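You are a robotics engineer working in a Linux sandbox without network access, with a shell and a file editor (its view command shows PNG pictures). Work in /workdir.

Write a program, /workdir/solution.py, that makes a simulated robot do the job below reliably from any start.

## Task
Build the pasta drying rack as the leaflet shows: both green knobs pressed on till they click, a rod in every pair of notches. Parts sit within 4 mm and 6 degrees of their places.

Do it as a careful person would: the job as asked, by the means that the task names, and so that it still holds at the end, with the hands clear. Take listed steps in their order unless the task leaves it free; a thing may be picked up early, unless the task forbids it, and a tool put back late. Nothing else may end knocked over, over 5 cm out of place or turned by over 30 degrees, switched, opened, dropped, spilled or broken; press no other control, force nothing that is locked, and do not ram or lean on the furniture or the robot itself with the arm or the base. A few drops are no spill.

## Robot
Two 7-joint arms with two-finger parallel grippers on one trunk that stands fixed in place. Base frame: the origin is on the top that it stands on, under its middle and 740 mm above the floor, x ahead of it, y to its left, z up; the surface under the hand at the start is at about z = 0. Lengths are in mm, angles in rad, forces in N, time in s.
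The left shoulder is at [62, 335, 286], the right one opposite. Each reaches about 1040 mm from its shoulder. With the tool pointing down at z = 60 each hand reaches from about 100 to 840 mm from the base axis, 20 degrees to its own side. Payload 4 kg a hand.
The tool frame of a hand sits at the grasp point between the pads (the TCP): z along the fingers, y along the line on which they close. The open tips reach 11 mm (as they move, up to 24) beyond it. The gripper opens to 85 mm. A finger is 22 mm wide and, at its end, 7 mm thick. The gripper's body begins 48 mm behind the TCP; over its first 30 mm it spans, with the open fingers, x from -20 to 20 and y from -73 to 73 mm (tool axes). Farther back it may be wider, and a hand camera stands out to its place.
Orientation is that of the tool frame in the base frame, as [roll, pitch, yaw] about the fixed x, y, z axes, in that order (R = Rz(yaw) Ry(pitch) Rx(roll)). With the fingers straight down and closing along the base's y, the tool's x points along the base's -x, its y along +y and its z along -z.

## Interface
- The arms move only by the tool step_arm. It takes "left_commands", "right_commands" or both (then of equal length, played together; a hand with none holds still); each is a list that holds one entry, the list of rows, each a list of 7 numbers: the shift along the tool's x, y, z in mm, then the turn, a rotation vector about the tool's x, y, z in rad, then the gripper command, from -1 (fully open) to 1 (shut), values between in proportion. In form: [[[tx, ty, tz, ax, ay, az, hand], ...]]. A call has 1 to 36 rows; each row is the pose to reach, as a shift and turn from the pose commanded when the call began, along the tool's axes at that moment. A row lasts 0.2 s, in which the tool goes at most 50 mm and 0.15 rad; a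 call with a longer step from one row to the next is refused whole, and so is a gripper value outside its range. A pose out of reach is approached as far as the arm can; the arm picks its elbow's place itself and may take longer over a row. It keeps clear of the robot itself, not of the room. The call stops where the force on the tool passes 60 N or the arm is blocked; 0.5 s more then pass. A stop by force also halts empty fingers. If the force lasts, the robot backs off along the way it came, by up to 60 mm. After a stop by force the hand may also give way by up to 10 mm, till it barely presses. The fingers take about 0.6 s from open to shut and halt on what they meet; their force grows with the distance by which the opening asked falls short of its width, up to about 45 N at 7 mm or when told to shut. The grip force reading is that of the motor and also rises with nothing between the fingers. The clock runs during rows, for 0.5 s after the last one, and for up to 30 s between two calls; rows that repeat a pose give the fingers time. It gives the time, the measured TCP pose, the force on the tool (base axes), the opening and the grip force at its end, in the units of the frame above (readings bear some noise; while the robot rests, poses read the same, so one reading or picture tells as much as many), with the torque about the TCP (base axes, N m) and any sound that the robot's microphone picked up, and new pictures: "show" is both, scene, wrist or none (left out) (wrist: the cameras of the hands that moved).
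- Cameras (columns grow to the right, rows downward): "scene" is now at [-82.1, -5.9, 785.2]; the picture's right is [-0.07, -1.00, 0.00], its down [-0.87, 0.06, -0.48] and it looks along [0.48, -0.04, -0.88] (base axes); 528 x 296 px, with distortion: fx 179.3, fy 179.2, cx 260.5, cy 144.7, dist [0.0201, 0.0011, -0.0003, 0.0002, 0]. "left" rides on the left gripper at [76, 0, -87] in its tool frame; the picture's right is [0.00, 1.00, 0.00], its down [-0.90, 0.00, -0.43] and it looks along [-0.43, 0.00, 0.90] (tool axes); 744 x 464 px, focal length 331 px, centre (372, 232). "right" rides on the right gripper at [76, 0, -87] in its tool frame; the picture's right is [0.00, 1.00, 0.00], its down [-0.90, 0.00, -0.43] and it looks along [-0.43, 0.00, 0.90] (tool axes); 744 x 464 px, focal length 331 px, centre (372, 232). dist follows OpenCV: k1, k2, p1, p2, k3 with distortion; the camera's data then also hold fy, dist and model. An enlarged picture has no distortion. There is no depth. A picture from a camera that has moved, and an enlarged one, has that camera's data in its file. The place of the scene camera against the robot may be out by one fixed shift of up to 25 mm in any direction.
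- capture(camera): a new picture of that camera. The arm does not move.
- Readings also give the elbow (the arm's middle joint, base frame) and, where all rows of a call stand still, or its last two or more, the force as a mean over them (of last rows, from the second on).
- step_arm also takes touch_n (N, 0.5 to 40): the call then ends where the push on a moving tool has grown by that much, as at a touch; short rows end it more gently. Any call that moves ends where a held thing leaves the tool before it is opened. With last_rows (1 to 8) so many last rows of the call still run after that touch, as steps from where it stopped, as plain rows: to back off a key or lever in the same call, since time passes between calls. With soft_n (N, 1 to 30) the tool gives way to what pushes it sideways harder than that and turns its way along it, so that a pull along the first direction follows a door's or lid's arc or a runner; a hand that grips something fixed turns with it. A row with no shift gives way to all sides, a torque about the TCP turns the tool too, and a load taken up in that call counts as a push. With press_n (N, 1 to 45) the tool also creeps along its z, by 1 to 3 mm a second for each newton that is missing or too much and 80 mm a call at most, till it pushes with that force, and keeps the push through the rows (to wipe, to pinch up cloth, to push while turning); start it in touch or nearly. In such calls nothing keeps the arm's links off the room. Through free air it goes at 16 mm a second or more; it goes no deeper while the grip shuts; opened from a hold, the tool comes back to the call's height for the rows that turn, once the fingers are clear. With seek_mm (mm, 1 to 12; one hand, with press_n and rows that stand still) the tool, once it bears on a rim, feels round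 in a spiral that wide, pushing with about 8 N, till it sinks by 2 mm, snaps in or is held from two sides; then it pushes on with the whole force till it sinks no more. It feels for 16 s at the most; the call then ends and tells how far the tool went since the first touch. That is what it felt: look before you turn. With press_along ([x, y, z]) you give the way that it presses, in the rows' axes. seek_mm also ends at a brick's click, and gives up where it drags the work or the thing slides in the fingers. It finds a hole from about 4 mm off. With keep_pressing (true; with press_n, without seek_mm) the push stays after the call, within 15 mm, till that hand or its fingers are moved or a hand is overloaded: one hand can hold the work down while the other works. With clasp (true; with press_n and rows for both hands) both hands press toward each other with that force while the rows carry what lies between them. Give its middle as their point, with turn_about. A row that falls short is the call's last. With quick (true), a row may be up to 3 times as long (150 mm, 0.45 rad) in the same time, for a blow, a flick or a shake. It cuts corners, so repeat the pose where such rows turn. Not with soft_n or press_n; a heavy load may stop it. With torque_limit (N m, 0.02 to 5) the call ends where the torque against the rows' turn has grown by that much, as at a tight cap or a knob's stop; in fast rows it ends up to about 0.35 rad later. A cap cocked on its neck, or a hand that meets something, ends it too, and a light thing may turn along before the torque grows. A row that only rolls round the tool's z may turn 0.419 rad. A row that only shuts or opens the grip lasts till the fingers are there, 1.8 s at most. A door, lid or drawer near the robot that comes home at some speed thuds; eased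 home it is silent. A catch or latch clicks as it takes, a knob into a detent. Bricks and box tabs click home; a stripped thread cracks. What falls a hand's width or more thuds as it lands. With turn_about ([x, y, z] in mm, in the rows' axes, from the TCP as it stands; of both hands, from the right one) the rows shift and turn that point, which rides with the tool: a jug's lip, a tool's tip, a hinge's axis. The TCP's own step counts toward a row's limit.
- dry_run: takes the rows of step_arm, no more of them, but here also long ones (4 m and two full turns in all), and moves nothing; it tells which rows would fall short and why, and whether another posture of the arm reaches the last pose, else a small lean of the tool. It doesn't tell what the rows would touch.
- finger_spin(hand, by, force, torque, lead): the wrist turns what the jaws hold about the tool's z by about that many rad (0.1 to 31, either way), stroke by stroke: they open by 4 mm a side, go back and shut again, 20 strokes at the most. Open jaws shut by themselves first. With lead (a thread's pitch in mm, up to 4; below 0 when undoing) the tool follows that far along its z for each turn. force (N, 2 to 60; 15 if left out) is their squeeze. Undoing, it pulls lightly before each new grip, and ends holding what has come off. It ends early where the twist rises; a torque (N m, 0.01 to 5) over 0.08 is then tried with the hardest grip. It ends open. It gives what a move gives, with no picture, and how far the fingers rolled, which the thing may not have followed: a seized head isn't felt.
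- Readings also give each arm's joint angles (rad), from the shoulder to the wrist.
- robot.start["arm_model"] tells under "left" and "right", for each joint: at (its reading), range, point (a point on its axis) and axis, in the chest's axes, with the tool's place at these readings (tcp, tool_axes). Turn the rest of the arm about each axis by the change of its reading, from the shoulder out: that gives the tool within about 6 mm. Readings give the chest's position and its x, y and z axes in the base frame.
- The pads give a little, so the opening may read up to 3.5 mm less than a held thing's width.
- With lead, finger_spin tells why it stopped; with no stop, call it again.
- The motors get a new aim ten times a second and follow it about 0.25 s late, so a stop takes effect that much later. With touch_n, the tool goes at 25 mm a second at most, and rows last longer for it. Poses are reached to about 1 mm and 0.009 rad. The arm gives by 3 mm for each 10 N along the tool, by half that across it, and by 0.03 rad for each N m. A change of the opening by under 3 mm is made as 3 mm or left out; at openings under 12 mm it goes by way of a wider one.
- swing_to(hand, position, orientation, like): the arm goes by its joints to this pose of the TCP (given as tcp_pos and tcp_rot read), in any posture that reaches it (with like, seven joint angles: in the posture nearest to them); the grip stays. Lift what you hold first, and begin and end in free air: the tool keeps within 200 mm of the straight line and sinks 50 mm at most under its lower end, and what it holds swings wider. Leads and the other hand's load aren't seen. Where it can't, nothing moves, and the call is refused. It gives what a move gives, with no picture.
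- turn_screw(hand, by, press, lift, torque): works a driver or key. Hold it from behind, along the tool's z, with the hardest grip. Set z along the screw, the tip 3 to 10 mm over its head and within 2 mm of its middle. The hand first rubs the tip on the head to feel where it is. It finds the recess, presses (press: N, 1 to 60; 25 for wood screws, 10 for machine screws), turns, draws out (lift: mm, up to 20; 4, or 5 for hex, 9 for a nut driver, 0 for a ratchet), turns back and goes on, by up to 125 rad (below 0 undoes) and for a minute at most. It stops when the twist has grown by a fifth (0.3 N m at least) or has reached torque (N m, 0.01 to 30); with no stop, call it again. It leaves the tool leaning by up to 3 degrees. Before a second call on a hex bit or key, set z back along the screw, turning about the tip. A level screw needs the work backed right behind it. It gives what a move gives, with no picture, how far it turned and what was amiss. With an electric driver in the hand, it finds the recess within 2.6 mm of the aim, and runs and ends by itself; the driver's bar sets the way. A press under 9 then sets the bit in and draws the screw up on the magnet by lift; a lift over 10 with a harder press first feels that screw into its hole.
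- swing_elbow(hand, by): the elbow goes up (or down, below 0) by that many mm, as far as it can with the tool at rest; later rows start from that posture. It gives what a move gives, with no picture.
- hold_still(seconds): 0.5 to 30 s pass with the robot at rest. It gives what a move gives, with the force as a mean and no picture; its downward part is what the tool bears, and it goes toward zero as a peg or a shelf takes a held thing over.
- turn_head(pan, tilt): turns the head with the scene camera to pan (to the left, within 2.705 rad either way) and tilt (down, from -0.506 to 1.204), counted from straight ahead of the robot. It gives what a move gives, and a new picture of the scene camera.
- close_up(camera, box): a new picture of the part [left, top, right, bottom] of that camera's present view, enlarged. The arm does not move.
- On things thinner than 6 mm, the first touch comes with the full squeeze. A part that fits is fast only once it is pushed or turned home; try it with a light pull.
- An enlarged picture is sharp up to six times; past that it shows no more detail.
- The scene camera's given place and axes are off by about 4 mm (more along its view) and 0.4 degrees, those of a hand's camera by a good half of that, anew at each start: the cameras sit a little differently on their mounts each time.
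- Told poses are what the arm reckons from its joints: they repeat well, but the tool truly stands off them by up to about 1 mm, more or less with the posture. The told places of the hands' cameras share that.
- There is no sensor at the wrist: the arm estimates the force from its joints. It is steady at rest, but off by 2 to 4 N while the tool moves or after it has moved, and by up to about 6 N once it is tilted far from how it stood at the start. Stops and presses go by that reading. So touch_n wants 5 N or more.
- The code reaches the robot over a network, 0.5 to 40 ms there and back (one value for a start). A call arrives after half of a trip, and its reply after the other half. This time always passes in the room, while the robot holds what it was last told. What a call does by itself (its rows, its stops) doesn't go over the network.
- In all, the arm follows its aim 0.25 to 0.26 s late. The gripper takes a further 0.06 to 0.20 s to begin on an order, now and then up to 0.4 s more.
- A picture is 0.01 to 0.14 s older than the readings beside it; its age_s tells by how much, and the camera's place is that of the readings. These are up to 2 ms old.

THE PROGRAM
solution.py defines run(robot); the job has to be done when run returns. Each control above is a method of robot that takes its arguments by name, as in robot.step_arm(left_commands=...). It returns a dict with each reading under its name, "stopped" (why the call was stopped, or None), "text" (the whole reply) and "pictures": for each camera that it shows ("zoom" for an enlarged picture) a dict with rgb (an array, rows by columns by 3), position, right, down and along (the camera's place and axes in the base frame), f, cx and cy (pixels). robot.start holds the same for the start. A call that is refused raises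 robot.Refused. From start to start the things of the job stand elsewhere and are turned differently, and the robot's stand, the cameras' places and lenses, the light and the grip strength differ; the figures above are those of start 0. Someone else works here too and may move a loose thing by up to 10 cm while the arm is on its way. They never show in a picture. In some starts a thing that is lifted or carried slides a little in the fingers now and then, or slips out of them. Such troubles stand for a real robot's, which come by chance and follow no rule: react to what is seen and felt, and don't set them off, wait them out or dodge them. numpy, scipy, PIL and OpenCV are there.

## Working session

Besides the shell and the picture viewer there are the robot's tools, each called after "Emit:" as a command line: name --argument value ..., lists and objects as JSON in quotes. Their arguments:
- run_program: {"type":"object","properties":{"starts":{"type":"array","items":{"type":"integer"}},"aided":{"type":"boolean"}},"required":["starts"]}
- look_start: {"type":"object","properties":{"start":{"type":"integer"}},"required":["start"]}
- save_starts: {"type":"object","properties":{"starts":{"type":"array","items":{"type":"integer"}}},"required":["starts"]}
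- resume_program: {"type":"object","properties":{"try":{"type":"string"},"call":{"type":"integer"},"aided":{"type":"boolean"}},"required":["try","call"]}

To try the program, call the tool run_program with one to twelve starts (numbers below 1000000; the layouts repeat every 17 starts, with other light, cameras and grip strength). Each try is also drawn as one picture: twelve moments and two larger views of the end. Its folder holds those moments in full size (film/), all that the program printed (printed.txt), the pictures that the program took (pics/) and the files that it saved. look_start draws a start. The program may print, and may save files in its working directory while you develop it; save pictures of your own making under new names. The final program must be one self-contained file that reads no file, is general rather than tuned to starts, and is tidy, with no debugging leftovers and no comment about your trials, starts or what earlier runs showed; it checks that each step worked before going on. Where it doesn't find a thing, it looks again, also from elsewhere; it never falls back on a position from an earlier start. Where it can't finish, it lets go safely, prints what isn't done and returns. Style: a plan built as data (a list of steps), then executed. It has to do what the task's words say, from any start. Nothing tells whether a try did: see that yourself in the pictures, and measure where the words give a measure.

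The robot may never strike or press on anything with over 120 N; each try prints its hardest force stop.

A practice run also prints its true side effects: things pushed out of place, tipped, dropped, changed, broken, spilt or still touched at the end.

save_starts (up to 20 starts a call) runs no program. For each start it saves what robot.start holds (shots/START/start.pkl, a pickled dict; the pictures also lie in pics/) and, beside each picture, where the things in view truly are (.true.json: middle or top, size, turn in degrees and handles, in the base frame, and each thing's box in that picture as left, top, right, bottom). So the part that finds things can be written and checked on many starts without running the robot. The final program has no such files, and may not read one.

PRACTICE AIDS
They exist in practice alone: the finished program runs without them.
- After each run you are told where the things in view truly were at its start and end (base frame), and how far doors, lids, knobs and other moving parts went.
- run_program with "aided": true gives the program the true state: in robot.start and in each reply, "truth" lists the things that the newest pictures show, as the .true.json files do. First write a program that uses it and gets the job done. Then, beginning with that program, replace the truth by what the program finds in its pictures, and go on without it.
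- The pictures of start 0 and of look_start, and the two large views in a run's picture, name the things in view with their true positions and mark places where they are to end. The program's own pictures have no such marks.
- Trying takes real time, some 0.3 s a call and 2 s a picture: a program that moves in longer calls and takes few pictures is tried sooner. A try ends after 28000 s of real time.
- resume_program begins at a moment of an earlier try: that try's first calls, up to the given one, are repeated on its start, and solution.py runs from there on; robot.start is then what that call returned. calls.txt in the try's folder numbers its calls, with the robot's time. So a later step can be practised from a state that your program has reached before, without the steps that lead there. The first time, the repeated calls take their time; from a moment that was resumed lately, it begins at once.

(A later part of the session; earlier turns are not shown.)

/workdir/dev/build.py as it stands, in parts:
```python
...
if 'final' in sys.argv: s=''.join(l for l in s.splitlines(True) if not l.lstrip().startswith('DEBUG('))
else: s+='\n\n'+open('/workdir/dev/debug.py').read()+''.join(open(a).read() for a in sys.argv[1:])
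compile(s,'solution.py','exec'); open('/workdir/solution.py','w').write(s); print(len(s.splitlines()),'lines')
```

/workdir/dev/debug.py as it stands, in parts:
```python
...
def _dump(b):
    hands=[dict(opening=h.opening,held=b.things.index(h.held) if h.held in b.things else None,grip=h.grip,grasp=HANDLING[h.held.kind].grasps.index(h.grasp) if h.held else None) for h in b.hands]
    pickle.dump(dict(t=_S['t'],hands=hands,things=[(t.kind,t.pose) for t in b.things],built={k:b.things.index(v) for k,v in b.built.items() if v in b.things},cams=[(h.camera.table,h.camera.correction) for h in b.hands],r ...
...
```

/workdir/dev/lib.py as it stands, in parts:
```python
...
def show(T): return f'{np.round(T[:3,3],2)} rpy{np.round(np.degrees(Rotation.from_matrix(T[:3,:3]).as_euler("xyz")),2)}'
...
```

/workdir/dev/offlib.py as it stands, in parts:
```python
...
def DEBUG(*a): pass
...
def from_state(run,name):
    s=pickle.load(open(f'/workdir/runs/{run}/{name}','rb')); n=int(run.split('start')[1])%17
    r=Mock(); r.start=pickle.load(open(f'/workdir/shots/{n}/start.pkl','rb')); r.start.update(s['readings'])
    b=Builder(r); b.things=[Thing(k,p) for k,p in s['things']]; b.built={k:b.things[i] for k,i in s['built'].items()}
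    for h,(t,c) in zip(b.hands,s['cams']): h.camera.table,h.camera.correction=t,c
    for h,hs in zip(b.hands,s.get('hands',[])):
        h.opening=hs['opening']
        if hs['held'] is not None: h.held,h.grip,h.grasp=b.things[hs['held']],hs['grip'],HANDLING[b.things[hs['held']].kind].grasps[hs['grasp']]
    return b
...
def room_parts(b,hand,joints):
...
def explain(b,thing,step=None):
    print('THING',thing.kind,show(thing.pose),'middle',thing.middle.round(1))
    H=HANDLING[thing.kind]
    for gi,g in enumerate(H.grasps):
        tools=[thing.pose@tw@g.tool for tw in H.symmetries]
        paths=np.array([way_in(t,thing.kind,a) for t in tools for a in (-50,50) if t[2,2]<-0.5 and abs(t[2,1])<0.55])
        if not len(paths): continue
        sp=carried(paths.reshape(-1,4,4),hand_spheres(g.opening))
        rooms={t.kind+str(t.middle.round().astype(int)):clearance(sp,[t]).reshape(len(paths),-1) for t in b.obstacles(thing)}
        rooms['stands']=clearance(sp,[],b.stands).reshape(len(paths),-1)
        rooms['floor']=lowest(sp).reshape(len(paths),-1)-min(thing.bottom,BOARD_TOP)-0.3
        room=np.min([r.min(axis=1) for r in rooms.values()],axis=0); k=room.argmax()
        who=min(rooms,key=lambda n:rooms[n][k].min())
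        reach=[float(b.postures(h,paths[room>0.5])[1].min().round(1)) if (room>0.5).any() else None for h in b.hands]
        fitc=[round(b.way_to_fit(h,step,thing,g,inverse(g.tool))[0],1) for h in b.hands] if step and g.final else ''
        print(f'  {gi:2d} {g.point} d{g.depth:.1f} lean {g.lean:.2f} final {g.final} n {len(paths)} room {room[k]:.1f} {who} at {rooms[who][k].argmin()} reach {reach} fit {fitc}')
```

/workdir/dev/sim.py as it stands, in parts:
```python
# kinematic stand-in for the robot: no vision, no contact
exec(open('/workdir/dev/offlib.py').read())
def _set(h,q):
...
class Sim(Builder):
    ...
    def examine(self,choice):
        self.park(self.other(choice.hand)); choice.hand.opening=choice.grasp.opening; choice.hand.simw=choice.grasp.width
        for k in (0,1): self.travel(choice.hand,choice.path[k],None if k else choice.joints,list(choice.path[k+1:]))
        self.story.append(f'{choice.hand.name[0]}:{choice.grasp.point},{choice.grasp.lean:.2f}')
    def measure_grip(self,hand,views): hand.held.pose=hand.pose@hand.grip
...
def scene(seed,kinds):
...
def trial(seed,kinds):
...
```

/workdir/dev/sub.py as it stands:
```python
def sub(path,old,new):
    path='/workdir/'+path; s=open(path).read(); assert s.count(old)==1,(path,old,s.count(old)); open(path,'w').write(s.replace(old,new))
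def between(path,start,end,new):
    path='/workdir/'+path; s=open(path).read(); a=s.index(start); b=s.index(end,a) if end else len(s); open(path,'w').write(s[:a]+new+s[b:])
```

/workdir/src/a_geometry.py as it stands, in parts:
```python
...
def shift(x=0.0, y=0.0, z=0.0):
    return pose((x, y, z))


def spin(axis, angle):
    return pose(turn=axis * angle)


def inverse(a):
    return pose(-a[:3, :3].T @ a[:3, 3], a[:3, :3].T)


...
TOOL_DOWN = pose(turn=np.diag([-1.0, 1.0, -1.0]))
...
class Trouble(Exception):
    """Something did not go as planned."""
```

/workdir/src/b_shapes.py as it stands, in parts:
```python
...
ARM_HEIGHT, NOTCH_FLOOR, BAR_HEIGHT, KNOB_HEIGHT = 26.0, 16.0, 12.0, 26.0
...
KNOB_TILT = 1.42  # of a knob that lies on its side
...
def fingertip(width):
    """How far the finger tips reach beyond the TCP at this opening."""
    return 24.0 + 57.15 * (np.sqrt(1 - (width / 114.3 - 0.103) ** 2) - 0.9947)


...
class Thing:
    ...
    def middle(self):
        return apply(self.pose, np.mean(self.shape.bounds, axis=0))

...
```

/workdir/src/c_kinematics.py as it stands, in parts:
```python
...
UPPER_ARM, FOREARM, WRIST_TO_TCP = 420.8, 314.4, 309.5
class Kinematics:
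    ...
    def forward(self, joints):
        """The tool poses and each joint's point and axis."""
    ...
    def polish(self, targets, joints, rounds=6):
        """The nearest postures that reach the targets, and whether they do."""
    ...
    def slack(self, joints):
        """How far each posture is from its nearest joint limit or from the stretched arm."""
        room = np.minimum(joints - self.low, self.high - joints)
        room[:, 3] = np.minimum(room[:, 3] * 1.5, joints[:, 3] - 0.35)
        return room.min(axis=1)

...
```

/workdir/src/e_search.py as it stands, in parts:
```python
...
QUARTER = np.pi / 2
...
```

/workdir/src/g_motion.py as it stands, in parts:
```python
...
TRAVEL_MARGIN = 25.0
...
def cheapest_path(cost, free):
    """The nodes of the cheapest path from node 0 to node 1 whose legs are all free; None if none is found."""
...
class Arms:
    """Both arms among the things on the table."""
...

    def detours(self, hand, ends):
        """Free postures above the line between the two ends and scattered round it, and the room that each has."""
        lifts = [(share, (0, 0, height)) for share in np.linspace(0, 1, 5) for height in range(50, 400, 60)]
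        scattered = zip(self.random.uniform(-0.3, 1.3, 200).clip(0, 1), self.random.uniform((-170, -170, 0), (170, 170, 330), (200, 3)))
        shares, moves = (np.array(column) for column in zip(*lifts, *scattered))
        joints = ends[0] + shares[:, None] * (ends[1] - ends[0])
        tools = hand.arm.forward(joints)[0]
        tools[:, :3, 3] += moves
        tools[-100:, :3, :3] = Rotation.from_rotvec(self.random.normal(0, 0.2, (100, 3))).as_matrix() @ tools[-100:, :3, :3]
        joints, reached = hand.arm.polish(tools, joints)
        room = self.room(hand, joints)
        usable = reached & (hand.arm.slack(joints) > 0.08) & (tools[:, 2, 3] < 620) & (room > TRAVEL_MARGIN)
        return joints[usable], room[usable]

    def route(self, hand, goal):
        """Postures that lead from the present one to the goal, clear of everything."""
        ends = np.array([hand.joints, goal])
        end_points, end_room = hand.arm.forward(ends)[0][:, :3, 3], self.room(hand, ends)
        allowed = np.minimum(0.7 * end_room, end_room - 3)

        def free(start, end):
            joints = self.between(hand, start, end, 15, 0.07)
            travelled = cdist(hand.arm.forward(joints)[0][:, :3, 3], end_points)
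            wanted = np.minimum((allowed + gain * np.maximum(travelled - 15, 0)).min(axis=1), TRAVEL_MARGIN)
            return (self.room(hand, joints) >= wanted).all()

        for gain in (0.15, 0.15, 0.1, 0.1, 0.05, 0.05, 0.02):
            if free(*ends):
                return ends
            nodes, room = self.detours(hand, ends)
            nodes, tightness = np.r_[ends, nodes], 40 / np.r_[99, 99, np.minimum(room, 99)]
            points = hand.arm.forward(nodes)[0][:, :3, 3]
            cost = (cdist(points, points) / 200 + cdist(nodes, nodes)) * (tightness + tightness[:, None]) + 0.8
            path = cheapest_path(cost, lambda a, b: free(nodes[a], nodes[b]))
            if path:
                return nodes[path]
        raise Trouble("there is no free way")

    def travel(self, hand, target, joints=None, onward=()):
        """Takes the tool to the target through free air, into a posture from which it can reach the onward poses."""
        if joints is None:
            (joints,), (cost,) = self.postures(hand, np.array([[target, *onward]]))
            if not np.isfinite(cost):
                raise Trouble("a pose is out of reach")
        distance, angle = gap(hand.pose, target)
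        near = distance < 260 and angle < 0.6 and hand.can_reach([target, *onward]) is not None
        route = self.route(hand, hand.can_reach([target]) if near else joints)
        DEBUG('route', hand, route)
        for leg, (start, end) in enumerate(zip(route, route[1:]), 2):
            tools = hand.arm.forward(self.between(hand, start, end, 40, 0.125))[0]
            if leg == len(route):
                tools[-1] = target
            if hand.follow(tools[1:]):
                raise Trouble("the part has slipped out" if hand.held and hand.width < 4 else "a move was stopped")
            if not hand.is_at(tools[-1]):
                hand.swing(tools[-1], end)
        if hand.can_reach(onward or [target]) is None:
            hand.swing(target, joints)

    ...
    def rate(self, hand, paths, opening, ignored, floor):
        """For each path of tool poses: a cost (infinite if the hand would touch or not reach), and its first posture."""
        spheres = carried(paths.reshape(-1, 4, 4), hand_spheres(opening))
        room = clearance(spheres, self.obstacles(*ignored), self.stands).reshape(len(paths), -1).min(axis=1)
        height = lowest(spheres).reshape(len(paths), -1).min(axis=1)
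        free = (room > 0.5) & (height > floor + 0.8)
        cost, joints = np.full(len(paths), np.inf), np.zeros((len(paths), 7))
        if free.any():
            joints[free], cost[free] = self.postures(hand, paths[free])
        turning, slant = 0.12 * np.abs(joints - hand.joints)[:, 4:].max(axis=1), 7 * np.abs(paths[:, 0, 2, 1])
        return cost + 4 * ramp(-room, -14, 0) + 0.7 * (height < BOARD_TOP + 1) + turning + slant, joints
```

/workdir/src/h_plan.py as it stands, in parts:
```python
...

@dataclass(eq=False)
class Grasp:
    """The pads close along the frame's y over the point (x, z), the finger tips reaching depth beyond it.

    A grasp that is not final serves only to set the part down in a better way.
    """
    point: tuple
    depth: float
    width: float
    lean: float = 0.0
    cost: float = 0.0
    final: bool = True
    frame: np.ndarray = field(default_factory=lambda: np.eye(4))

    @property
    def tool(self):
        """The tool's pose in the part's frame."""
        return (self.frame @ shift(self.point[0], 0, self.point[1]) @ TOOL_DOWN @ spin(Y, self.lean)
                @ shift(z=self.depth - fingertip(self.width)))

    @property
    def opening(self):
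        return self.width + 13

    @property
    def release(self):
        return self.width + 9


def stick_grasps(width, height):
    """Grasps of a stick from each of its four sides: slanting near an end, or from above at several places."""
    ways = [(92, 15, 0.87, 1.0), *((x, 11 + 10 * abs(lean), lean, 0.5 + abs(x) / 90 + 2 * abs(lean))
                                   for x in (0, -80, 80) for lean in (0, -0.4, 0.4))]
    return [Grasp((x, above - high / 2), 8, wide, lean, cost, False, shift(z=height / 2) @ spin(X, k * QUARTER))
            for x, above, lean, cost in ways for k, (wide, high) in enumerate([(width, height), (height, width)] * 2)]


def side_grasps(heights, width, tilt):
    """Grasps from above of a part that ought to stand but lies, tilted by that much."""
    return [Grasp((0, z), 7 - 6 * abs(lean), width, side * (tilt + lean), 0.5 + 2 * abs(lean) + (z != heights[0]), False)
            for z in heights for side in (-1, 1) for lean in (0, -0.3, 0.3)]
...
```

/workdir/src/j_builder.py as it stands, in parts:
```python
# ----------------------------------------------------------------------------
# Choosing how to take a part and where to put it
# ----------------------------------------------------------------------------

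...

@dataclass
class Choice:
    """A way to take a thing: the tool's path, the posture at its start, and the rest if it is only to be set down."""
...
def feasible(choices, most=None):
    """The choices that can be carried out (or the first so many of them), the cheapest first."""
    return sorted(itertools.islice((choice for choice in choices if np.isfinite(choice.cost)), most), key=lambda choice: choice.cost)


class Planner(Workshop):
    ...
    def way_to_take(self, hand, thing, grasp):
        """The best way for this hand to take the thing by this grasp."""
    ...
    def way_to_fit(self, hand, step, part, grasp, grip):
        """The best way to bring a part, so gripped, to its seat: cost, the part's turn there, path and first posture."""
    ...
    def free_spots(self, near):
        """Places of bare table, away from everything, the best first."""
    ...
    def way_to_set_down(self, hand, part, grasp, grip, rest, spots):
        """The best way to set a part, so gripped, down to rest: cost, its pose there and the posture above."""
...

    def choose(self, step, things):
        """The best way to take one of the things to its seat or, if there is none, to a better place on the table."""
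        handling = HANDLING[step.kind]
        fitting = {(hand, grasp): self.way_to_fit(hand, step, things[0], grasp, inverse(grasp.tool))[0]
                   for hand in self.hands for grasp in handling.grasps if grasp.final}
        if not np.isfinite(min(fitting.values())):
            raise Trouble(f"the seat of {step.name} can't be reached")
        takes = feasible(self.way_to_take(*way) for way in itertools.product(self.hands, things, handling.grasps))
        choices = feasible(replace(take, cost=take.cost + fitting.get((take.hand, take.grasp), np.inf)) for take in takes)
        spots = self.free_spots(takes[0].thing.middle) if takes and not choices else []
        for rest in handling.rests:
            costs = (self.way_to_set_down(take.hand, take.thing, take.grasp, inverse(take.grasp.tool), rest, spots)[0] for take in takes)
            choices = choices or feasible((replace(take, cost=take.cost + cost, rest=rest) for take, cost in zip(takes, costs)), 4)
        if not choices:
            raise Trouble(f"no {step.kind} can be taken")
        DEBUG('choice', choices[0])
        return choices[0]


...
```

```bash
cd /workdir && cat > /tmp/p1.py <<'E'
exec(open('/workdir/dev/sub.py').read())
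between('src/h_plan.py','@dataclass(eq=False)\nclass Grasp','@dataclass\nclass Step','''@dataclass(eq=False)
class Grasp:
    """The pads close along the frame's y over the point (x, z), the finger tips reaching depth beyond it."""
    point: tuple
    depth: float
    width: float
    lean: float = 0.0
    cost: float = 0.0
    frame: np.ndarray = field(default_factory=lambda: np.eye(4))

    @property
    def tool(self):
        """The tool's pose in the part's frame."""
        return (self.frame @ shift(self.point[0], 0, self.point[1]) @ TOOL_DOWN @ spin(Y, self.lean)
                @ shift(z=self.depth - fingertip(self.width)))

    @property
    def opening(self):
        return self.width + 13

    @property
    def release(self):
        return self.width + 9


@dataclass
class Side:
    """A side of a stick as it lies on top: a frame at the stick's middle, and the stick's width and height."""
    frame: np.ndarray
    width: float
    height: float

    def grasp(self, x, lean, cost=0.0):
        """A grasp whose finger tips just clear what the stick lies on."""
        tips = 1.5 + self.height / 16 + 11 * abs(np.sin(lean))
        return Grasp((x, tips + 8 * np.cos(lean) - self.height / 2), 8, self.width, lean, cost, self.frame)

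    def grasps(self, end):
        """Grasps all along the stick, up to this far from its middle."""
        return [self.grasp(share * end, lean, 0.5 + abs(share) + 2 * abs(lean))
                for share in (0, -0.55, 0.55, -1, 1) for lean in (0, -0.4, 0.4, -0.75, 0.75)]

    @property
    def slant(self):
        """The grasp by which the stick is stood on its end, or laid down from there."""
        return self.grasp(92, 0.87, 1.0)

    @property
    def rest(self):
        return inverse(self.frame), self.slant


def sides_of(width, height):
    return [Side(shift(z=height / 2) @ spin(X, k * QUARTER), *size) for k, size in enumerate([(width, height), (height, width)] * 2)]


def grasps_of(sides, end):
    return [grasp for side in sides for grasp in [side.slant, *side.grasps(end)]]


@dataclass
class Handling:
    """grasps: the holds in which a part is put in place. shifts: those that serve only to set it down better.
    rests: how to set it down, the better way first, each with the grasp that takes it up again.
    symmetries: the moves that leave it as it is.
    entry: how far above its seat it meets its mates. play: how far off it may be and still go in.
    far_looks (any one), near_look: where it is held (toward the camera, aside, above the seat) for the
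    camera to see it and its mates. marks: its own points that are looked at closely.
    lift: how far it is lifted straight up. push: the force by which it is felt to be home.
    drop: from how far above its seat it is let go instead.
    """
    grasps: list
    shifts: list
    rests: list
    symmetries: list
    entry: float
    play: float
    far_looks: list
    near_look: tuple
    marks: list
    lift: float = 62.0
    push: float = 10.0
    drop: float = 0.0


def turns(count):
    return [spin(Z, 2 * np.pi * k / count) for k in range(count)]


UPRIGHT, ON_END = np.eye(4), spin(Y, -QUARTER)
POST_SIDE = Side(shift(z=100) @ spin(Y, -QUARTER), 24, 24)
ARM_SIDES, BAR_SIDES = sides_of(22, ARM_HEIGHT), sides_of(22, BAR_HEIGHT)
POST_GRASPS = [Grasp((0, 190), 9, 24), Grasp((0, 190), 9, 24, 0.26, 1.0), Grasp((0, 190), 9, 24, -0.26, 0.8),
               Grasp((0, 188), 9, 24, -0.44, 1.6), Grasp((-3, 180), 7, 24, -0.61, 2.5)]
POST_SLANT = Grasp((-3, 140), 8, 24, -0.8, 1.0)
ARM_GRASPS = [Grasp((0, 13), 8.6, 22), Grasp((57, 13), 8.6, 22, 0, 0.5), Grasp((92, 13), 8.6, 22, 0, 1.8),
              *(Grasp((x, 13), 7, 22, lean, 1.2 + x / 60) for x in (0, 57, 92) for lean in (-0.35, 0.35))]
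BAR_GRASPS = [Grasp((-30, 6), 3.4, 22), Grasp((-60, 6), 3.4, 22, 0, 0.8), Grasp((-30, 6), 1, 22, 0.3, 2.5),
              Grasp((-30, 6), 1, 22, -0.3, 2.5)]
KNOB_GRASPS = [Grasp((0, 20), 13.6, 25), Grasp((0, 20), 11, 25, 0.35, 1.5), Grasp((0, 20), 11, 25, -0.35, 1.5)]
KNOB_SLANTS = [Grasp((-2.6, 18), 7, 25, -0.61, 1.0), Grasp((0, 3), 4.5, 18, -2.18, 1.0)]
KNOB_SHIFTS = [*KNOB_SLANTS,
               *(Grasp((0, 19.5), 7 - 6 * abs(lean), 25, side * (KNOB_TILT + lean), 0.5 + 2 * abs(lean))
                 for side in (-1, 1) for lean in (0, -0.3, 0.3, 0.6)),
               *(Grasp((0, 0), 3, KNOB_HEIGHT, 0, 3.0, shift(z=13) @ spin(X, side * QUARTER)) for side in (-1, 1)),
               *(Grasp((0, 6), 10 - 8 * abs(lean), 25, np.pi + lean, 1.0 + abs(lean)) for lean in (0, -0.4, 0.4))]
ROD_GRASPS = [Grasp((-50, 0), 12, 12), Grasp((-50, 0), 4.5, 12, 0, 1.5), Grasp((-70, 0), 4.5, 12, 0, 2.0),
              *(Grasp((-50, 0), 1.8, 12, lean, 4.0) for lean in (-0.3, 0.3))]
HANDLING = {
    "post": Handling(
        POST_GRASPS, [POST_SLANT, *POST_SIDE.grasps(85), *replace(POST_SIDE, frame=POST_SIDE.frame @ spin(Z, np.pi)).grasps(85)],
        rests=[(UPRIGHT, POST_GRASPS[0]), (spin(Y, QUARTER), POST_SLANT)], symmetries=turns(4),
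        entry=30, play=2.0, far_looks=[(-15, 25, 75), (-15, -25, 75)], near_look=(0, 0, 45), marks=[(0, 0, 0), (0, 0, 60)]),
    "arm": Handling(
        ARM_GRASPS, grasps_of(ARM_SIDES, 110),
        rests=[(UPRIGHT, ARM_GRASPS[1]), (ON_END, ARM_SIDES[0].slant), ARM_SIDES[1].rest, ARM_SIDES[2].rest], symmetries=turns(2),
        entry=49.5, play=2.0, far_looks=[(0, -35, 85)], near_look=(0, 32, 62), marks=[(-30, 0, 26), (0, 0, 26)]),
    "bar": Handling(
        BAR_GRASPS, grasps_of(BAR_SIDES[:2], 105),
        rests=[(UPRIGHT, BAR_GRASPS[0]), (ON_END, BAR_SIDES[0].slant), BAR_SIDES[1].rest],
        symmetries=turns(2) + [turn @ shift(z=BAR_HEIGHT) @ spin(X, np.pi) for turn in turns(2)],
        entry=23.5, play=1.3, far_looks=[(-190, -28, 55), (-110, -55, 60), (-40, -80, 120), (-40, 80, 120)], near_look=(0, 28, 36),
        marks=[(-120, 0, 12), (-95, 0, 12)], push=8.0),
    "knob": Handling(
        KNOB_GRASPS, KNOB_SHIFTS,
        rests=[(UPRIGHT, KNOB_GRASPS[0]), (spin(Y, KNOB_TILT), KNOB_SLANTS[0]), (spin(X, np.pi), KNOB_SLANTS[1])], symmetries=turns(24),
        entry=11, play=1.2, far_looks=[(-60, 0, 48)], near_look=(0, 0, 39), marks=[(0, 0, 5), (0, 0, 21)], lift=35.0, push=6.0),
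    "rod": Handling(
        ROD_GRASPS, Side(np.eye(4), 12, 12).grasps(115),
        rests=[(UPRIGHT, ROD_GRASPS[1])], symmetries=[turn @ spin(X, roll) for roll in (0, -0.25, 0.25, -0.5, 0.5) for turn in turns(2)],
        entry=10, play=2.0, far_looks=[(-190, 0, 65), (-90, 0, 90), (0, -80, 140), (0, 80, 140)], near_look=(0, 0, 40),
        marks=[(-135, 0, 0), (-110, 0, 0)], lift=85.0, push=6.0, drop=2.5),
}


''')
between('src/j_builder.py','    def choose(self','\n\n# ------','''    def takes(self, things, grasps):
        return feasible(self.way_to_take(*way) for way in itertools.product(self.hands, things, grasps))

    def choose(self, step, things):
        """The best way to take one of the things to its seat or, if there is none, to a better place on the table."""
        handling = HANDLING[step.kind]
        fitting = {(hand, grasp): self.way_to_fit(hand, step, things[0], grasp, inverse(grasp.tool))[0]
                   for hand in self.hands for grasp in handling.grasps}
        if not np.isfinite(min(fitting.values())):
            raise Trouble(f"the seat of {step.name} can't be reached")
        choices = feasible(replace(take, cost=take.cost + fitting[take.hand, take.grasp]) for take in self.takes(things, handling.grasps))
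        takes = [] if choices else self.takes(things, handling.grasps + handling.shifts)
        spots = self.free_spots(takes[0].thing.middle) if takes else []
        for rest in handling.rests:
            costs = (self.way_to_set_down(take.hand, take.thing, take.grasp, inverse(take.grasp.tool), rest, spots)[0] for take in takes)
            choices = choices or feasible((replace(take, cost=take.cost + cost, rest=rest) for take, cost in zip(takes, costs)), 4)
        if not choices:
            raise Trouble(f"no {step.kind} can be taken")
        DEBUG('choice', choices[0])
        return choices[0]
''')
sub('dev/debug.py',"grasp=HANDLING[h.held.kind].grasps.index(h.grasp) if h.held else None","grasp=dict(h.grasp.__dict__) if h.held else None")
sub('dev/offlib.py',"HANDLING[b.things[hs['held']].kind].grasps[hs['grasp']]","Grasp(**hs['grasp']) if isinstance(hs['grasp'],dict) else None")
sub('dev/offlib.py',"enumerate(H.grasps):","enumerate(H.grasps+H.shifts):")
sub('dev/offlib.py',"if step and g.final else ''","if step and g in H.grasps else ''")
sub('dev/offlib.py',"{g.point} d{g.depth:.1f} lean {g.lean:.2f} final {g.final}","{np.round(g.point,1)} d{g.depth:.1f} lean {g.lean:.2f}")
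sub('dev/sim.py',"{choice.grasp.point},","{choice.grasp.point[0]:.0f},{choice.grasp.point[1]:.0f},")
E
python3 /tmp/p1.py; cat > dev/mc.sh <<'E'
#!/bin/bash
# mc.sh kinds from to
export OMP_NUM_THREADS=1 OPENBLAS_NUM_THREADS=1; m=$((($2+$3)/2))
timeout 560 python3 /workdir/dev/sim.py $1 $2 $m > /tmp/s1.out 2>&1 &
timeout 560 python3 /workdir/dev/sim.py $1 $m $3 > /tmp/s2.out 2>&1; wait
cat /tmp/s1.out /tmp/s2.out | awk '{print $1,$3}' | sort | uniq -c; grep -h "FAIL\|!\|Error" /tmp/s1.out /tmp/s2.out | cut -c1-220
E
bash dev/mc.sh post,arm,bar,knob,rod 0 200
```

```text
      2 FAIL arm
      2 FAIL bar
      1 FAIL knob
     31 OK arm
     31 OK bar
     31 OK knob
     33 OK post
     32 OK rod
FAIL 17 bar rest 8 layout 12 [206, 38, 11] -150 60s r:-105,-0,0.00 !there is no free way !there is no free way !there is no free way
FAIL 27 bar rest 8 layout 0 [181, -208, 11] 160 61s !there is no free way !there is no free way !there is no free way
FAIL 31 arm rest 5 layout 9 [121, 115, 13] -10 62s !there is no free way !there is no free way !there is no free way
OK   42 bar rest 8 layout 1 [290, 52, 11] 71 10s l:92,5,0.87 r:0,10,-0.75 l:-30,6,0.00 !there is no free way l:-60,6,0.00
OK   56 arm rest 5 layout 6 [132, 95, 13] 99 19s l:-61,3,-0.75 !there is no free way l:0,3,0.75 l:57,13,0.00
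OK   114 rod rest 12 layout 2 [155, -22, 6] 73 7s l:-70,0,0.00 !there is no free way l:-70,0,0.00
FAIL 128 knob rest 10 layout 12 [126, 27, 12] 151 0s !no knob can be taken
OK   138 knob rest 10 layout 10 [447, -35, 12] 158 12s l:0,20,1.72 !there is no free way r:-3,18,-0.61 l:0,20,0.00
OK   150 post rest 2 layout 8 [466, -151, 12] -118 11s !a pose is out of reach !a pose is out of reach r:47,4,-0.75 l:0,190,0.00
OK   151 arm rest 4 layout 12 [106, 266, 11] 33 34s l:92,5,0.87 r:92,4,0.87 !there is no free way r:92,13,0.00
OK   161 arm rest 4 layout 16 [181, 143, 11] -1 27s !there is no free way l:92,5,0.87 r:0,3,-0.75 l:57,13,0.00
OK   162 bar rest 7 layout 9 [92, 63, 6] -93 13s r:-60,6,0.00 !there is no free way r:-30,6,0.00
FAIL 176 arm rest 5 layout 3 [157, 325, 13] 133 120s r:0,3,0.75 r:92,4,0.87 !there is no free way !there is no free way !there is no free way
OK   189 rod rest 12 layout 6 [154, 20, 6] 118 11s r:-50,0,-0.30 !there is no free way r:-50,0,0.00
```

```bash
cd /workdir && sed -i 's/for lean in (0, -0.4, 0.4, -0.75, 0.75)\]/for lean in (0, -0.4, 0.4, -0.6, 0.75)]/' src/h_plan.py && cat > dev/sim2.py <<'E'
_a=__import__('sys').argv; _n=__name__; __name__='x'
exec(open('/workdir/dev/sim.py').read())
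import traceback
_route=Arms.route
def route(self,hand,goal):
    try: return _route(self,hand,goal)
    except Trouble:
        ends=np.array([hand.joints,goal]); print('  NO WAY',hand.name,[f.name for f in traceback.extract_stack()][-5:-1],'held',hand.held is not None)
        for T,q in zip(hand.arm.forward(ends)[0],ends): print('    ',show(T),q.round(2))
        room_parts(self,hand,ends); raise
Arms.route=route
for seed in map(int,_a[2:]): trial(seed,_a[1].split(','))
E
export OMP_NUM_THREADS=1; (python3 dev/sim2.py post,arm,bar,knob,rod 17 27 114 162 > /tmp/a.out &) ; python3 dev/sim2.py post,arm,bar,knob,rod 31 151 138 161 189; sleep 20; cat /tmp/a.out
```

```text
  NO WAY right ['carry_out', 'approach', 'examine', 'travel'] held False
     [ 130. -670.  400.] rpy[180.    -0.   -34.38] [-1.37  0.08  0.    1.48 -0.    1.58  0.77]
     [-52.42 195.49  94.76] rpy[-180.    -49.85   -9.88] [ 2.29  1.2   0.48  0.91  0.24  1.6  -2.21]
      stands [243.  87.]
      low [369.  63.]
      linkstand [240.  27.]
      room [217.  27.]
  NO WAY right ['carry_out', 'approach', 'examine', 'travel'] held False
     [ 130. -670.  400.] rpy[180.    -0.   -34.38] [-1.37  0.08  0.    1.48 -0.    1.58  0.77]
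     [-52.42 195.49  94.76] rpy[-180.    -49.85   -9.88] [ 2.29  1.2   0.48  0.91  0.24  1.6  -2.21]
      stands [243.  87.]
      low [369.  63.]
      linkstand [240.  27.]
      room [217.  27.]
  NO WAY right ['carry_out', 'approach', 'examine', 'travel'] held False
     [ 130. -670.  400.] rpy[180.    -0.   -34.38] [-1.37  0.08  0.    1.48 -0.    1.58  0.77]
     [-52.42 195.49  94.76] rpy[-180.    -49.85   -9.88] [ 2.29  1.2   0.48  0.91  0.24  1.6  -2.21]
      stands [243.  87.]
      low [369.  63.]
      linkstand [240.  27.]
      room [217.  27.]
FAIL 31 arm rest 5 layout 9 [121, 115, 13] -10 56s !there is no free way !there is no free way !there is no free way
  NO WAY right ['trial', 'carry_out', 'set_down', 'travel'] held True
     [442.03 162.83 294.29] rpy[-180.     40.15  -60.  ] [ 0.38  0.75 -0.43  1.09 -0.43  1.25 -1.62]
     [ 15.71 140.    87.06] rpy[-180.    -49.85   -0.  ] [ 2.41  1.01  0.54  1.49  0.35  1.15 -2.22]
      stands [305.  28.]
      low [47. 48.]
      linkstand [239.  52.]
      room [47. 28.]
  NO WAY right ['back_off', 'put_away', 'set_down', 'travel'] held True
     [442.03 162.83 354.29] rpy[-180.     40.15  -60.  ] [ 0.4   0.72 -0.42  0.95 -0.42  1.39 -1.71]
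     [ 15.71 140.    87.06] rpy[-180.    -49.85   -0.  ] [ 2.41  1.01  0.54  1.49  0.35  1.15 -2.22]
      stands [307.  28.]
      low [107.  48.]
      linkstand [237.  52.]
      room [88. 28.]
OK   151 arm rest 4 layout 12 [106, 266, 11] 33 32s l:92,5,0.87 r:92,4,0.87 !there is no free way r:92,13,0.00
  NO WAY left ['trial', 'carry_out', 'set_down', 'travel'] held True
     [446.54 -34.6   65.62] rpy[-180.    -17.19  157.83] [ 0.34  1.16 -0.91  1.11  0.66  1.45  2.39]
     [330.   489.11  90.62] rpy[180.   -17.19 -90.  ] [-0.75  0.51  0.    2.08 -0.31  0.78  2.57]
      stands [329. 178.]
      low [21. 46.]
      linkstand [250. 292.]
      load leaflet[557. -81. 137.] [ 25. 365.]
      load post[373. -77. 147.] [ 17. 480.]
      load arm[373. -77. 235.] [ 16. 365.]
      load bar[268. -75. 254.] [ 20. 481.]
      room [16. 46.]
OK   138 knob rest 10 layout 10 [447, -35, 12] 158 11s l:0,20,1.72 !there is no free way r:-3,18,-0.61 l:0,20,0.00
OK   161 arm rest 4 layout 16 [181, 143, 11] -1 7s l:92,5,0.87 r:0,3,-0.60 l:57,13,0.00
  NO WAY right ['carry_out', 'insert', 'sight', 'travel'] held True
     [127.56  69.66 112.5 ] rpy[180.    17.19 117.82] [ 1.    0.84 -0.89  1.66  0.72  1.31 -0.07]
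     [440.15 -83.75 330.36] rpy[180.    17.19 171.06] [0.73 0.2  0.   1.6  0.25 1.16 2.18]
      stands [ 26. 283.]
      low [ 75. 292.]
      linkstand [ 81. 215.]
      room [26. 53.]
OK   189 rod rest 12 layout 6 [154, 20, 6] 118 11s r:-50,0,-0.30 !there is no free way r:-50,0,0.00
  NO WAY right ['carry_out', 'approach', 'examine', 'travel'] held False
     [260.   175.    83.18] rpy[-180.   -0.   -0.] [ 0.89  0.85 -0.54  1.44  0.49  0.98 -1.56]
     [-29.72 225.    94.66] rpy[-180.    -49.85   -0.  ] [ 2.3   1.16  0.49  1.03  0.33  1.42 -2.11]
      stands [124.  53.]
      low [51. 63.]
      linkstand [176.  29.]
      room [38. 29.]
OK   17 bar rest 8 layout 12 [206, 38, 11] -150 24s r:-105,-0,0.00 !there is no free way r:-58,5,0.75 l:0,9,-0.60 r:-30,6,0.00
  NO WAY right ['carry_out', 'approach', 'examine', 'travel'] held False
     [ 130. -670.  400.] rpy[180.    -0.   -34.38] [-1.37  0.08  0.    1.48 -0.    1.58  0.77]
     [ -10.05 -191.07   94.66] rpy[-180.    -49.85  -20.37] [ 2.93  0.82  0.63  2.15 -0.07  1.09 -2.57]
      stands [245.  61.]
      low [368.  63.]
      linkstand [240. 141.]
      room [204.  61.]
  NO WAY right ['carry_out', 'approach', 'examine', 'travel'] held False
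     [ 130. -670.  400.] rpy[180.    -0.   -34.38] [-1.37  0.08  0.    1.48 -0.    1.58  0.77]
     [ -10.05 -191.07   94.66] rpy[-180.    -49.85  -20.37] [ 2.93  0.82  0.63  2.15 -0.07  1.09 -2.57]
      stands [245.  61.]
      low [368.  63.]
      linkstand [240. 141.]
      room [204.  61.]
  NO WAY right ['carry_out', 'approach', 'examine', 'travel'] held False
     [ 130. -670.  400.] rpy[180.    -0.   -34.38] [-1.37  0.08  0.    1.48 -0.    1.58  0.77]
     [ -10.05 -191.07   94.66] rpy[-180.    -49.85  -20.37] [ 2.93  0.82  0.63  2.15 -0.07  1.09 -2.57]
      stands [245.  61.]
      low [368.  63.]
      linkstand [240. 141.]
      room [204.  61.]
FAIL 27 bar rest 8 layout 0 [181, -208, 11] 160 56s !there is no free way !there is no free way !there is no free way
  NO WAY left ['carry_out', 'insert', 'sight', 'travel'] held True
     [134.78 -89.58 110.8 ] rpy[-180.     -0.   -106.52] [ 0.84  0.7  -0.84  1.84  0.66  0.91 -0.14]
     [199.33 127.14 328.89] rpy[-180.      0.    -82.98] [ 0.97 -0.15  0.    1.92  0.    1.37  0.48]
      stands [42. 31.]
      low [ 75. 293.]
      linkstand [ 97. 177.]
      load arm[336. -83. 235.] [ 24. 157.]
      room [24. 31.]
OK   114 rod rest 12 layout 2 [155, -22, 6] 73 7s l:-70,0,0.00 !there is no free way l:-70,0,0.00
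  NO WAY right ['carry_out', 'insert', 'sight', 'travel'] held True
     [ 95.15 123.    88.67] rpy[180.    -0.    86.94] [ 0.98  0.79 -0.83  1.77  0.72  0.92 -0.6 ]
     [420.6  -15.24 329.64] rpy[ 180.      0.   -174.66] [ 0.71  0.41  0.    1.27 -0.    1.46  2.52]
      stands [ 28. 296.]
      low [ 47. 288.]
      linkstand [ 74. 210.]
      load arm[184.  -9. 235.] [ 23. 170.]
      room [23. 32.]
OK   162 bar rest 7 layout 9 [92, 63, 6] -93 12s r:-60,6,0.00 !there is no free way r:-30,6,0.00
```

```bash
cd /workdir && cat > /tmp/p2.py <<'E'
exec(open('/workdir/dev/sub.py').read())
between('src/g_motion.py','    def detours(self','    def travel(self','''    def detours(self, hand, ends):
        """Postures above the line between the two ends, and scattered round it near and far."""
        lifts = [(share, (0, 0, height)) for share in np.linspace(0, 1, 5) for height in range(50, 400, 60)]
        sizes = np.minimum(self.random.uniform(0.15, 1.8, (300, 1)), 1)
        scattered = zip(self.random.uniform(-0.5, 1.5, 300).clip(0, 1), sizes * self.random.uniform((-170, -170, -30), (170, 170, 330), (300, 3)))
        shares, moves = (np.array(column) for column in zip(*lifts, *scattered))
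        joints = ends[0] + shares[:, None] * (ends[1] - ends[0])
        tools = hand.arm.forward(joints)[0]
        tools[:, :3, 3] += moves
        tools[-150:, :3, :3] = Rotation.from_rotvec(sizes[-150:] * self.random.normal(0, 0.2, (150, 3))).as_matrix() @ tools[-150:, :3, :3]
        joints, reached = hand.arm.polish(tools, joints)
        return joints[reached & (hand.arm.slack(joints) > 0.08) & (tools[:, 2, 3] < 620)]

    def route(self, hand, goal):
        """Postures that lead from the present one to the goal, clear of everything by a margin that grows away from both."""
        ends = np.array([hand.joints, goal])
        end_points, end_room = hand.arm.forward(ends)[0][:, :3, 3], self.room(hand, ends)
        allowed = np.minimum(0.7 * end_room, end_room - 3)

        def margin(joints):
            travelled = cdist(hand.arm.forward(joints)[0][:, :3, 3], end_points)
            return np.minimum((allowed + gain * np.maximum(travelled - 15, 0)).min(axis=1), TRAVEL_MARGIN)

        def free(start, end):
            joints = self.between(hand, start, end, 15, 0.07)
            return (self.room(hand, joints) >= margin(joints)).all()

        for gain in (0.15, 0.15, 0.1, 0.1, 0.05, 0.05, 0.02):
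            if free(*ends):
                return ends
            nodes = self.detours(hand, ends)
            room = self.room(hand, nodes)
            usable = room > np.maximum(margin(nodes), 5)
            nodes, tightness = np.r_[ends, nodes[usable]], 40 / np.r_[99, 99, np.clip(room[usable], TRAVEL_MARGIN, 99)]
            points = hand.arm.forward(nodes)[0][:, :3, 3]
            cost = (cdist(points, points) / 200 + cdist(nodes, nodes)) * (tightness + tightness[:, None]) + 0.8
            path = cheapest_path(cost, lambda a, b: free(nodes[a], nodes[b]))
            if path:
                return nodes[path]
        raise Trouble("there is no free way")

''')
sub('src/g_motion.py',"        free = (room > 0.5) & (height > floor + 0.8)\n","        in_front = (paths[..., 0, 3] - WRIST_TO_TCP * paths[..., 0, 2]).min(axis=1) > 0\n        free = (room > 0.5) & (height > floor + 0.8) & in_front\n")
E
python3 /tmp/p2.py; bash dev/mc.sh post,arm,bar,knob,rod 0 240
```

```text
      1 FAIL arm
      1 FAIL knob
      1 FAIL rod
     32 OK arm
     33 OK bar
     32 OK knob
     33 OK post
     31 OK rod
OK   24 rod rest 12 layout 6 [104, 246, 6] 37 26s r:-115,4,0.00 !there is no free way r:-70,0,0.00
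OK   27 bar rest 8 layout 0 [181, -208, 11] 160 61s l:-105,-0,0.00 !there is no free way r:92,5,0.87 l:92,10,0.87 r:-30,6,0.00
OK   73 knob rest 10 layout 13 [228, -193, 12] 175 41s l:0,20,1.12 !there is no free way l:-3,18,-0.61 l:0,20,0.00
FAIL 128 knob rest 10 layout 12 [126, 27, 12] 151 0s !no knob can be taken
FAIL 159 rod rest 12 layout 14 [136, -412, 6] -122 1s !no rod can be taken
OK   160 post rest 2 layout 1 [141, -317, 12] 71 20s l:-3,180,-0.61 !there is no free way r:0,190,0.00
OK   162 bar rest 7 layout 9 [92, 63, 6] -93 16s r:-60,6,0.00 !there is no free way r:-30,6,0.00
OK   182 bar rest 7 layout 13 [235, -57, 6] -73 34s l:0,4,0.00 !there is no free way l:-30,6,0.00
OK   189 rod rest 12 layout 6 [154, 20, 6] 118 23s r:-50,0,-0.30 !there is no free way r:-50,0,0.00
FAIL 191 arm rest 5 layout 1 [112, -418, 13] -132 0s !no arm can be taken
```

```bash
cd /workdir && cat > dev/sim3.py <<'E'
_a=__import__('sys').argv; _n=__name__; __name__='x'
exec(open('/workdir/dev/sim.py').read())
for seed in map(int,_a[2:]):
    b,step,th,n,ri=scene(seed,_a[1].split(',')); print(seed,show(b.built['base'].pose),[ (t.kind,t.middle.round().tolist()) for t in b.things if np.linalg.norm(t.middle-th.middle)<200]); explain(b,th,step)
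E
export OMP_NUM_THREADS=1; python3 dev/sim3.py post,arm,bar,knob,rod 128 159 191
```

```text
128 [322.73 -30.27  -0.06] rpy[-0.01 -0.02 12.01] [('post', [220.0, -52.0, 147.0]), ('knob', [126.0, 27.0, 12.0])]
THING knob [137.55  20.67   9.8 ] rpy[  0.    81.36 151.41] middle [126.3  26.8  11.8]
   3 [-2.6 18. ] d7.0 lean -0.61 n 10 room -8.8 floor at 5 reach [None, None] fit 
   4 [0 3] d4.5 lean -2.18 n 10 room -35.6 post[220 -52 147] at 5 reach [None, None] fit 
   5 [ 0.  19.5] d7.0 lean -1.42 n 10 room -8.6 stands at 0 reach [None, None] fit 
   6 [ 0.  19.5] d5.2 lean -1.12 n 10 room -9.8 stands at 0 reach [None, None] fit 
   7 [ 0.  19.5] d5.2 lean -1.72 n 10 room -9.3 arm[220 -52 235] at 0 reach [None, None] fit 
   8 [ 0.  19.5] d3.4 lean -2.02 n 10 room -27.9 arm[425  -8 235] at 4 reach [None, None] fit 
   9 [ 0.  19.5] d7.0 lean 1.42 n 10 room -5.7 floor at 5 reach [None, None] fit 
  10 [ 0.  19.5] d5.2 lean 1.12 n 10 room -9.8 stands at 0 reach [None, None] fit 
  11 [ 0.  19.5] d5.2 lean 1.72 n 10 room -2.6 stands at 5 reach [None, None] fit 
  12 [ 0.  19.5] d3.4 lean 2.02 n 10 room -27.9 arm[425  -8 235] at 4 reach [None, None] fit 
  13 [0 0] d3.0 lean 0.00 n 14 room -1.5 floor at 5 reach [None, None] fit 
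  14 [0 0] d3.0 lean 0.00 n 14 room -4.4 stands at 4 reach [None, None] fit 
159 [ 314.95 -138.59    0.04] rpy[0.01 0.   3.82] [('rod', [136.0, -412.0, 6.0])]
THING rod [ 135.64 -412.01    6.  ] rpy[   0.      0.   -122.06] middle [ 135.6 -412.     6. ]
   0 [-50   0] d12.0 lean 0.00 n 20 room -5.9 floor at 5 reach [None, None] fit [3.0, 3.1]
   1 [-50   0] d4.5 lean 0.00 n 20 room -1.5 stands at 5 reach [None, None] fit [3.0, 3.1]
   2 [-70   0] d4.5 lean 0.00 n 20 room 1.6 floor at 5 reach [inf, inf] fit [3.0, 3.1]
   3 [-50   0] d1.8 lean -0.30 n 20 room 1.1 floor at 5 reach [inf, inf] fit [3.0, 3.0]
   4 [-50   0] d1.8 lean 0.30 n 20 room -3.6 floor at 5 reach [None, None] fit [3.6, 4.0]
   5 [0.  4.2] d8.0 lean 0.00 n 20 room -2.4 floor at 5 reach [None, None] fit 
   6 [0.  7.9] d8.0 lean -0.40 n 20 room 2.3 floor at 5 reach [inf, inf] fit 
   7 [0.  7.9] d8.0 lean 0.40 n 20 room -2.4 floor at 5 reach [None, None] fit 
   8 [0.  9.1] d8.0 lean -0.60 n 20 room 2.3 floor at 5 reach [inf, inf] fit 
   9 [0.  9.6] d8.0 lean 0.75 n 20 room 2.2 floor at 5 reach [inf, 2.1] fit 
  10 [-63.3   4.2] d8.0 lean 0.00 n 20 room 2.3 floor at 5 reach [inf, inf] fit 
  11 [-63.3   7.9] d8.0 lean -0.40 n 20 room 2.3 floor at 5 reach [inf, inf] fit 
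  12 [-63.3   7.9] d8.0 lean 0.40 n 20 room -2.4 floor at 5 reach [None, None] fit 
  13 [-63.3   9.1] d8.0 lean -0.60 n 20 room 2.3 floor at 5 reach [inf, 0.7] fit 
  14 [-63.3   9.6] d8.0 lean 0.75 n 20 room -2.5 floor at 5 reach [None, None] fit 
  15 [63.3  4.2] d8.0 lean 0.00 n 20 room -2.4 floor at 5 reach [None, None] fit 
  16 [63.3  7.9] d8.0 lean -0.40 n 20 room -2.4 floor at 5 reach [None, None] fit 
  17 [63.3  7.9] d8.0 lean 0.40 n 20 room 2.3 floor at 5 reach [inf, inf] fit 
  18 [63.3  9.1] d8.0 lean -0.60 n 20 room -2.5 floor at 5 reach [None, None] fit 
  19 [63.3  9.6] d8.0 lean 0.75 n 20 room 2.2 floor at 5 reach [inf, 0.7] fit 
  20 [-115.     4.2] d8.0 lean 0.00 n 20 room 2.3 floor at 5 reach [inf, inf] fit 
  21 [-115.     7.9] d8.0 lean -0.40 n 20 room 2.3 floor at 5 reach [inf, 0.9] fit 
  22 [-115.     7.9] d8.0 lean 0.40 n 20 room -2.4 floor at 5 reach [None, None] fit 
  23 [-115.     9.1] d8.0 lean -0.60 n 20 room 2.3 floor at 5 reach [inf, 0.0] fit 
  24 [-115.     9.6] d8.0 lean 0.75 n 20 room -2.5 floor at 5 reach [None, None] fit 
  25 [115.    4.2] d8.0 lean 0.00 n 20 room 2.3 floor at 5 reach [inf, inf] fit 
  26 [115.    7.9] d8.0 lean -0.40 n 20 room -2.4 floor at 5 reach [None, None] fit 
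  27 [115.    7.9] d8.0 lean 0.40 n 20 room 2.3 floor at 5 reach [inf, 1.4] fit 
  28 [115.    9.1] d8.0 lean -0.60 n 20 room -2.5 floor at 5 reach [None, None] fit 
  29 [115.    9.6] d8.0 lean 0.75 n 20 room 2.2 floor at 5 reach [inf, 0.7] fit 
191 [ 344.85 -185.02   -0.1 ] rpy[ 0.03  0.04 39.31] [('arm', [112.0, -418.0, 13.0]), ('rod', [180.0, -491.0, 22.0]), ('rod', [257.0, -514.0, 23.0]), ('rod', [219.0, -502.0, 22.0])]
THING arm [ 111.52 -417.79   26.  ] rpy[-180.      0.   -131.85] middle [ 111.5 -417.8   13. ]
  61 [92.   3.7] d8.0 lean 0.87 n 4 room 3.4 floor at 5 reach [inf, 0.7] fit 
  62 [ 0.  -1.9] d8.0 lean 0.00 n 4 room -33.2 stands at 5 reach [None, None] fit 
  63 [0.  1.8] d8.0 lean -0.40 n 4 room 3.7 floor at 5 reach [inf, inf] fit 
  64 [0.  1.8] d8.0 lean 0.40 n 4 room -24.0 stands at 6 reach [None, None] fit 
  65 [0.  2.9] d8.0 lean -0.60 n 4 room 3.6 floor at 5 reach [inf, inf] fit 
  66 [0.  3.5] d8.0 lean 0.75 n 4 room 3.5 floor at 5 reach [inf, 2.2] fit 
  67 [-60.5  -1.9] d8.0 lean 0.00 n 4 room -1.7 stands at 5 reach [None, None] fit 
  68 [-60.5   1.8] d8.0 lean -0.40 n 4 room 3.7 floor at 5 reach [inf, inf] fit 
  69 [-60.5   1.8] d8.0 lean 0.40 n 4 room -30.1 stands at 4 reach [None, None] fit 
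  70 [-60.5   2.9] d8.0 lean -0.60 n 4 room 3.6 floor at 5 reach [inf, 0.9] fit 
  71 [-60.5   3.5] d8.0 lean 0.75 n 4 room -20.6 stands at 6 reach [None, None] fit 
  72 [60.5 -1.9] d8.0 lean 0.00 n 4 room -30.4 stands at 1 reach [None, None] fit 
  73 [60.5  1.8] d8.0 lean -0.40 n 4 room -30.1 stands at 4 reach [None, None] fit 
  74 [60.5  1.8] d8.0 lean 0.40 n 4 room 3.7 floor at 5 reach [inf, inf] fit 
  75 [60.5  2.9] d8.0 lean -0.60 n 4 room -26.4 stands at 5 reach [None, None] fit 
  76 [60.5  3.5] d8.0 lean 0.75 n 4 room 3.5 floor at 5 reach [inf, 0.7] fit 
  77 [-110.    -1.9] d8.0 lean 0.00 n 4 room 3.8 floor at 5 reach [inf, inf] fit 
  78 [-110.     1.8] d8.0 lean -0.40 n 4 room 3.7 floor at 5 reach [inf, 1.1] fit 
  79 [-110.     1.8] d8.0 lean 0.40 n 4 room -33.0 stands at 1 reach [None, None] fit 
  80 [-110.     2.9] d8.0 lean -0.60 n 4 room 3.6 floor at 5 reach [inf, 0.0] fit 
  81 [-110.     3.5] d8.0 lean 0.75 n 4 room -31.9 stands at 6 reach [None, None] fit 
  82 [110.   -1.9] d8.0 lean 0.00 n 4 room 1.5 stands at 1 reach [inf, inf] fit 
  83 [110.    1.8] d8.0 lean -0.40 n 4 room -29.7 stands at 1 reach [None, None] fit 
  84 [110.    1.8] d8.0 lean 0.40 n 4 room 3.7 floor at 5 reach [inf, 1.6] fit 
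  85 [110.    2.9] d8.0 lean -0.60 n 4 room -30.9 stands at 3 reach [None, None] fit 
  86 [110.    3.5] d8.0 lean 0.75 n 4 room 3.5 floor at 5 reach [inf, 0.7] fit 
```

```bash
cd /workdir && cat > /tmp/e2.py <<'E'
__name__='x'
exec(open('/workdir/dev/sim.py').read())
for seed in (159,191):
    b,step,th,n,ri=scene(seed,'post,arm,bar,knob,rod'.split(',')); H=HANDLING[th.kind]
    takes=b.takes([th],H.grasps+H.shifts); spots=b.free_spots(th.middle); print(np.array(spots).tolist())
    for t in takes:
        print(t.hand.name,t.grasp.point,t.grasp.lean,round(t.cost,1),[round(b.way_to_set_down(t.hand,th,t.grasp,inverse(t.grasp.tool),r,spots)[0],1) for r in H.rests])
E
OMP_NUM_THREADS=1 python3 /tmp/e2.py
```

```text
[[225.0, 35.0], [295.0, 35.0], [365.0, 35.0], [435.0, 35.0], [190.0, -560.0], [260.0, -560.0], [120.0, -210.0], [120.0, -140.0], [225.0, 455.0], [295.0, 455.0], [400.0, 455.0], [120.0, -70.0], [155.0, 490.0], [365.0, -595.0], [435.0, -595.0], [155.0, 420.0]]
[[120.0, -140.0], [155.0, -70.0], [435.0, -315.0], [120.0, -210.0], [155.0, 175.0], [225.0, -70.0], [225.0, 315.0], [295.0, 350.0], [435.0, 385.0], [225.0, 385.0], [365.0, 385.0], [470.0, -385.0], [155.0, -280.0], [365.0, -350.0], [155.0, 245.0], [190.0, -140.0]]
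```

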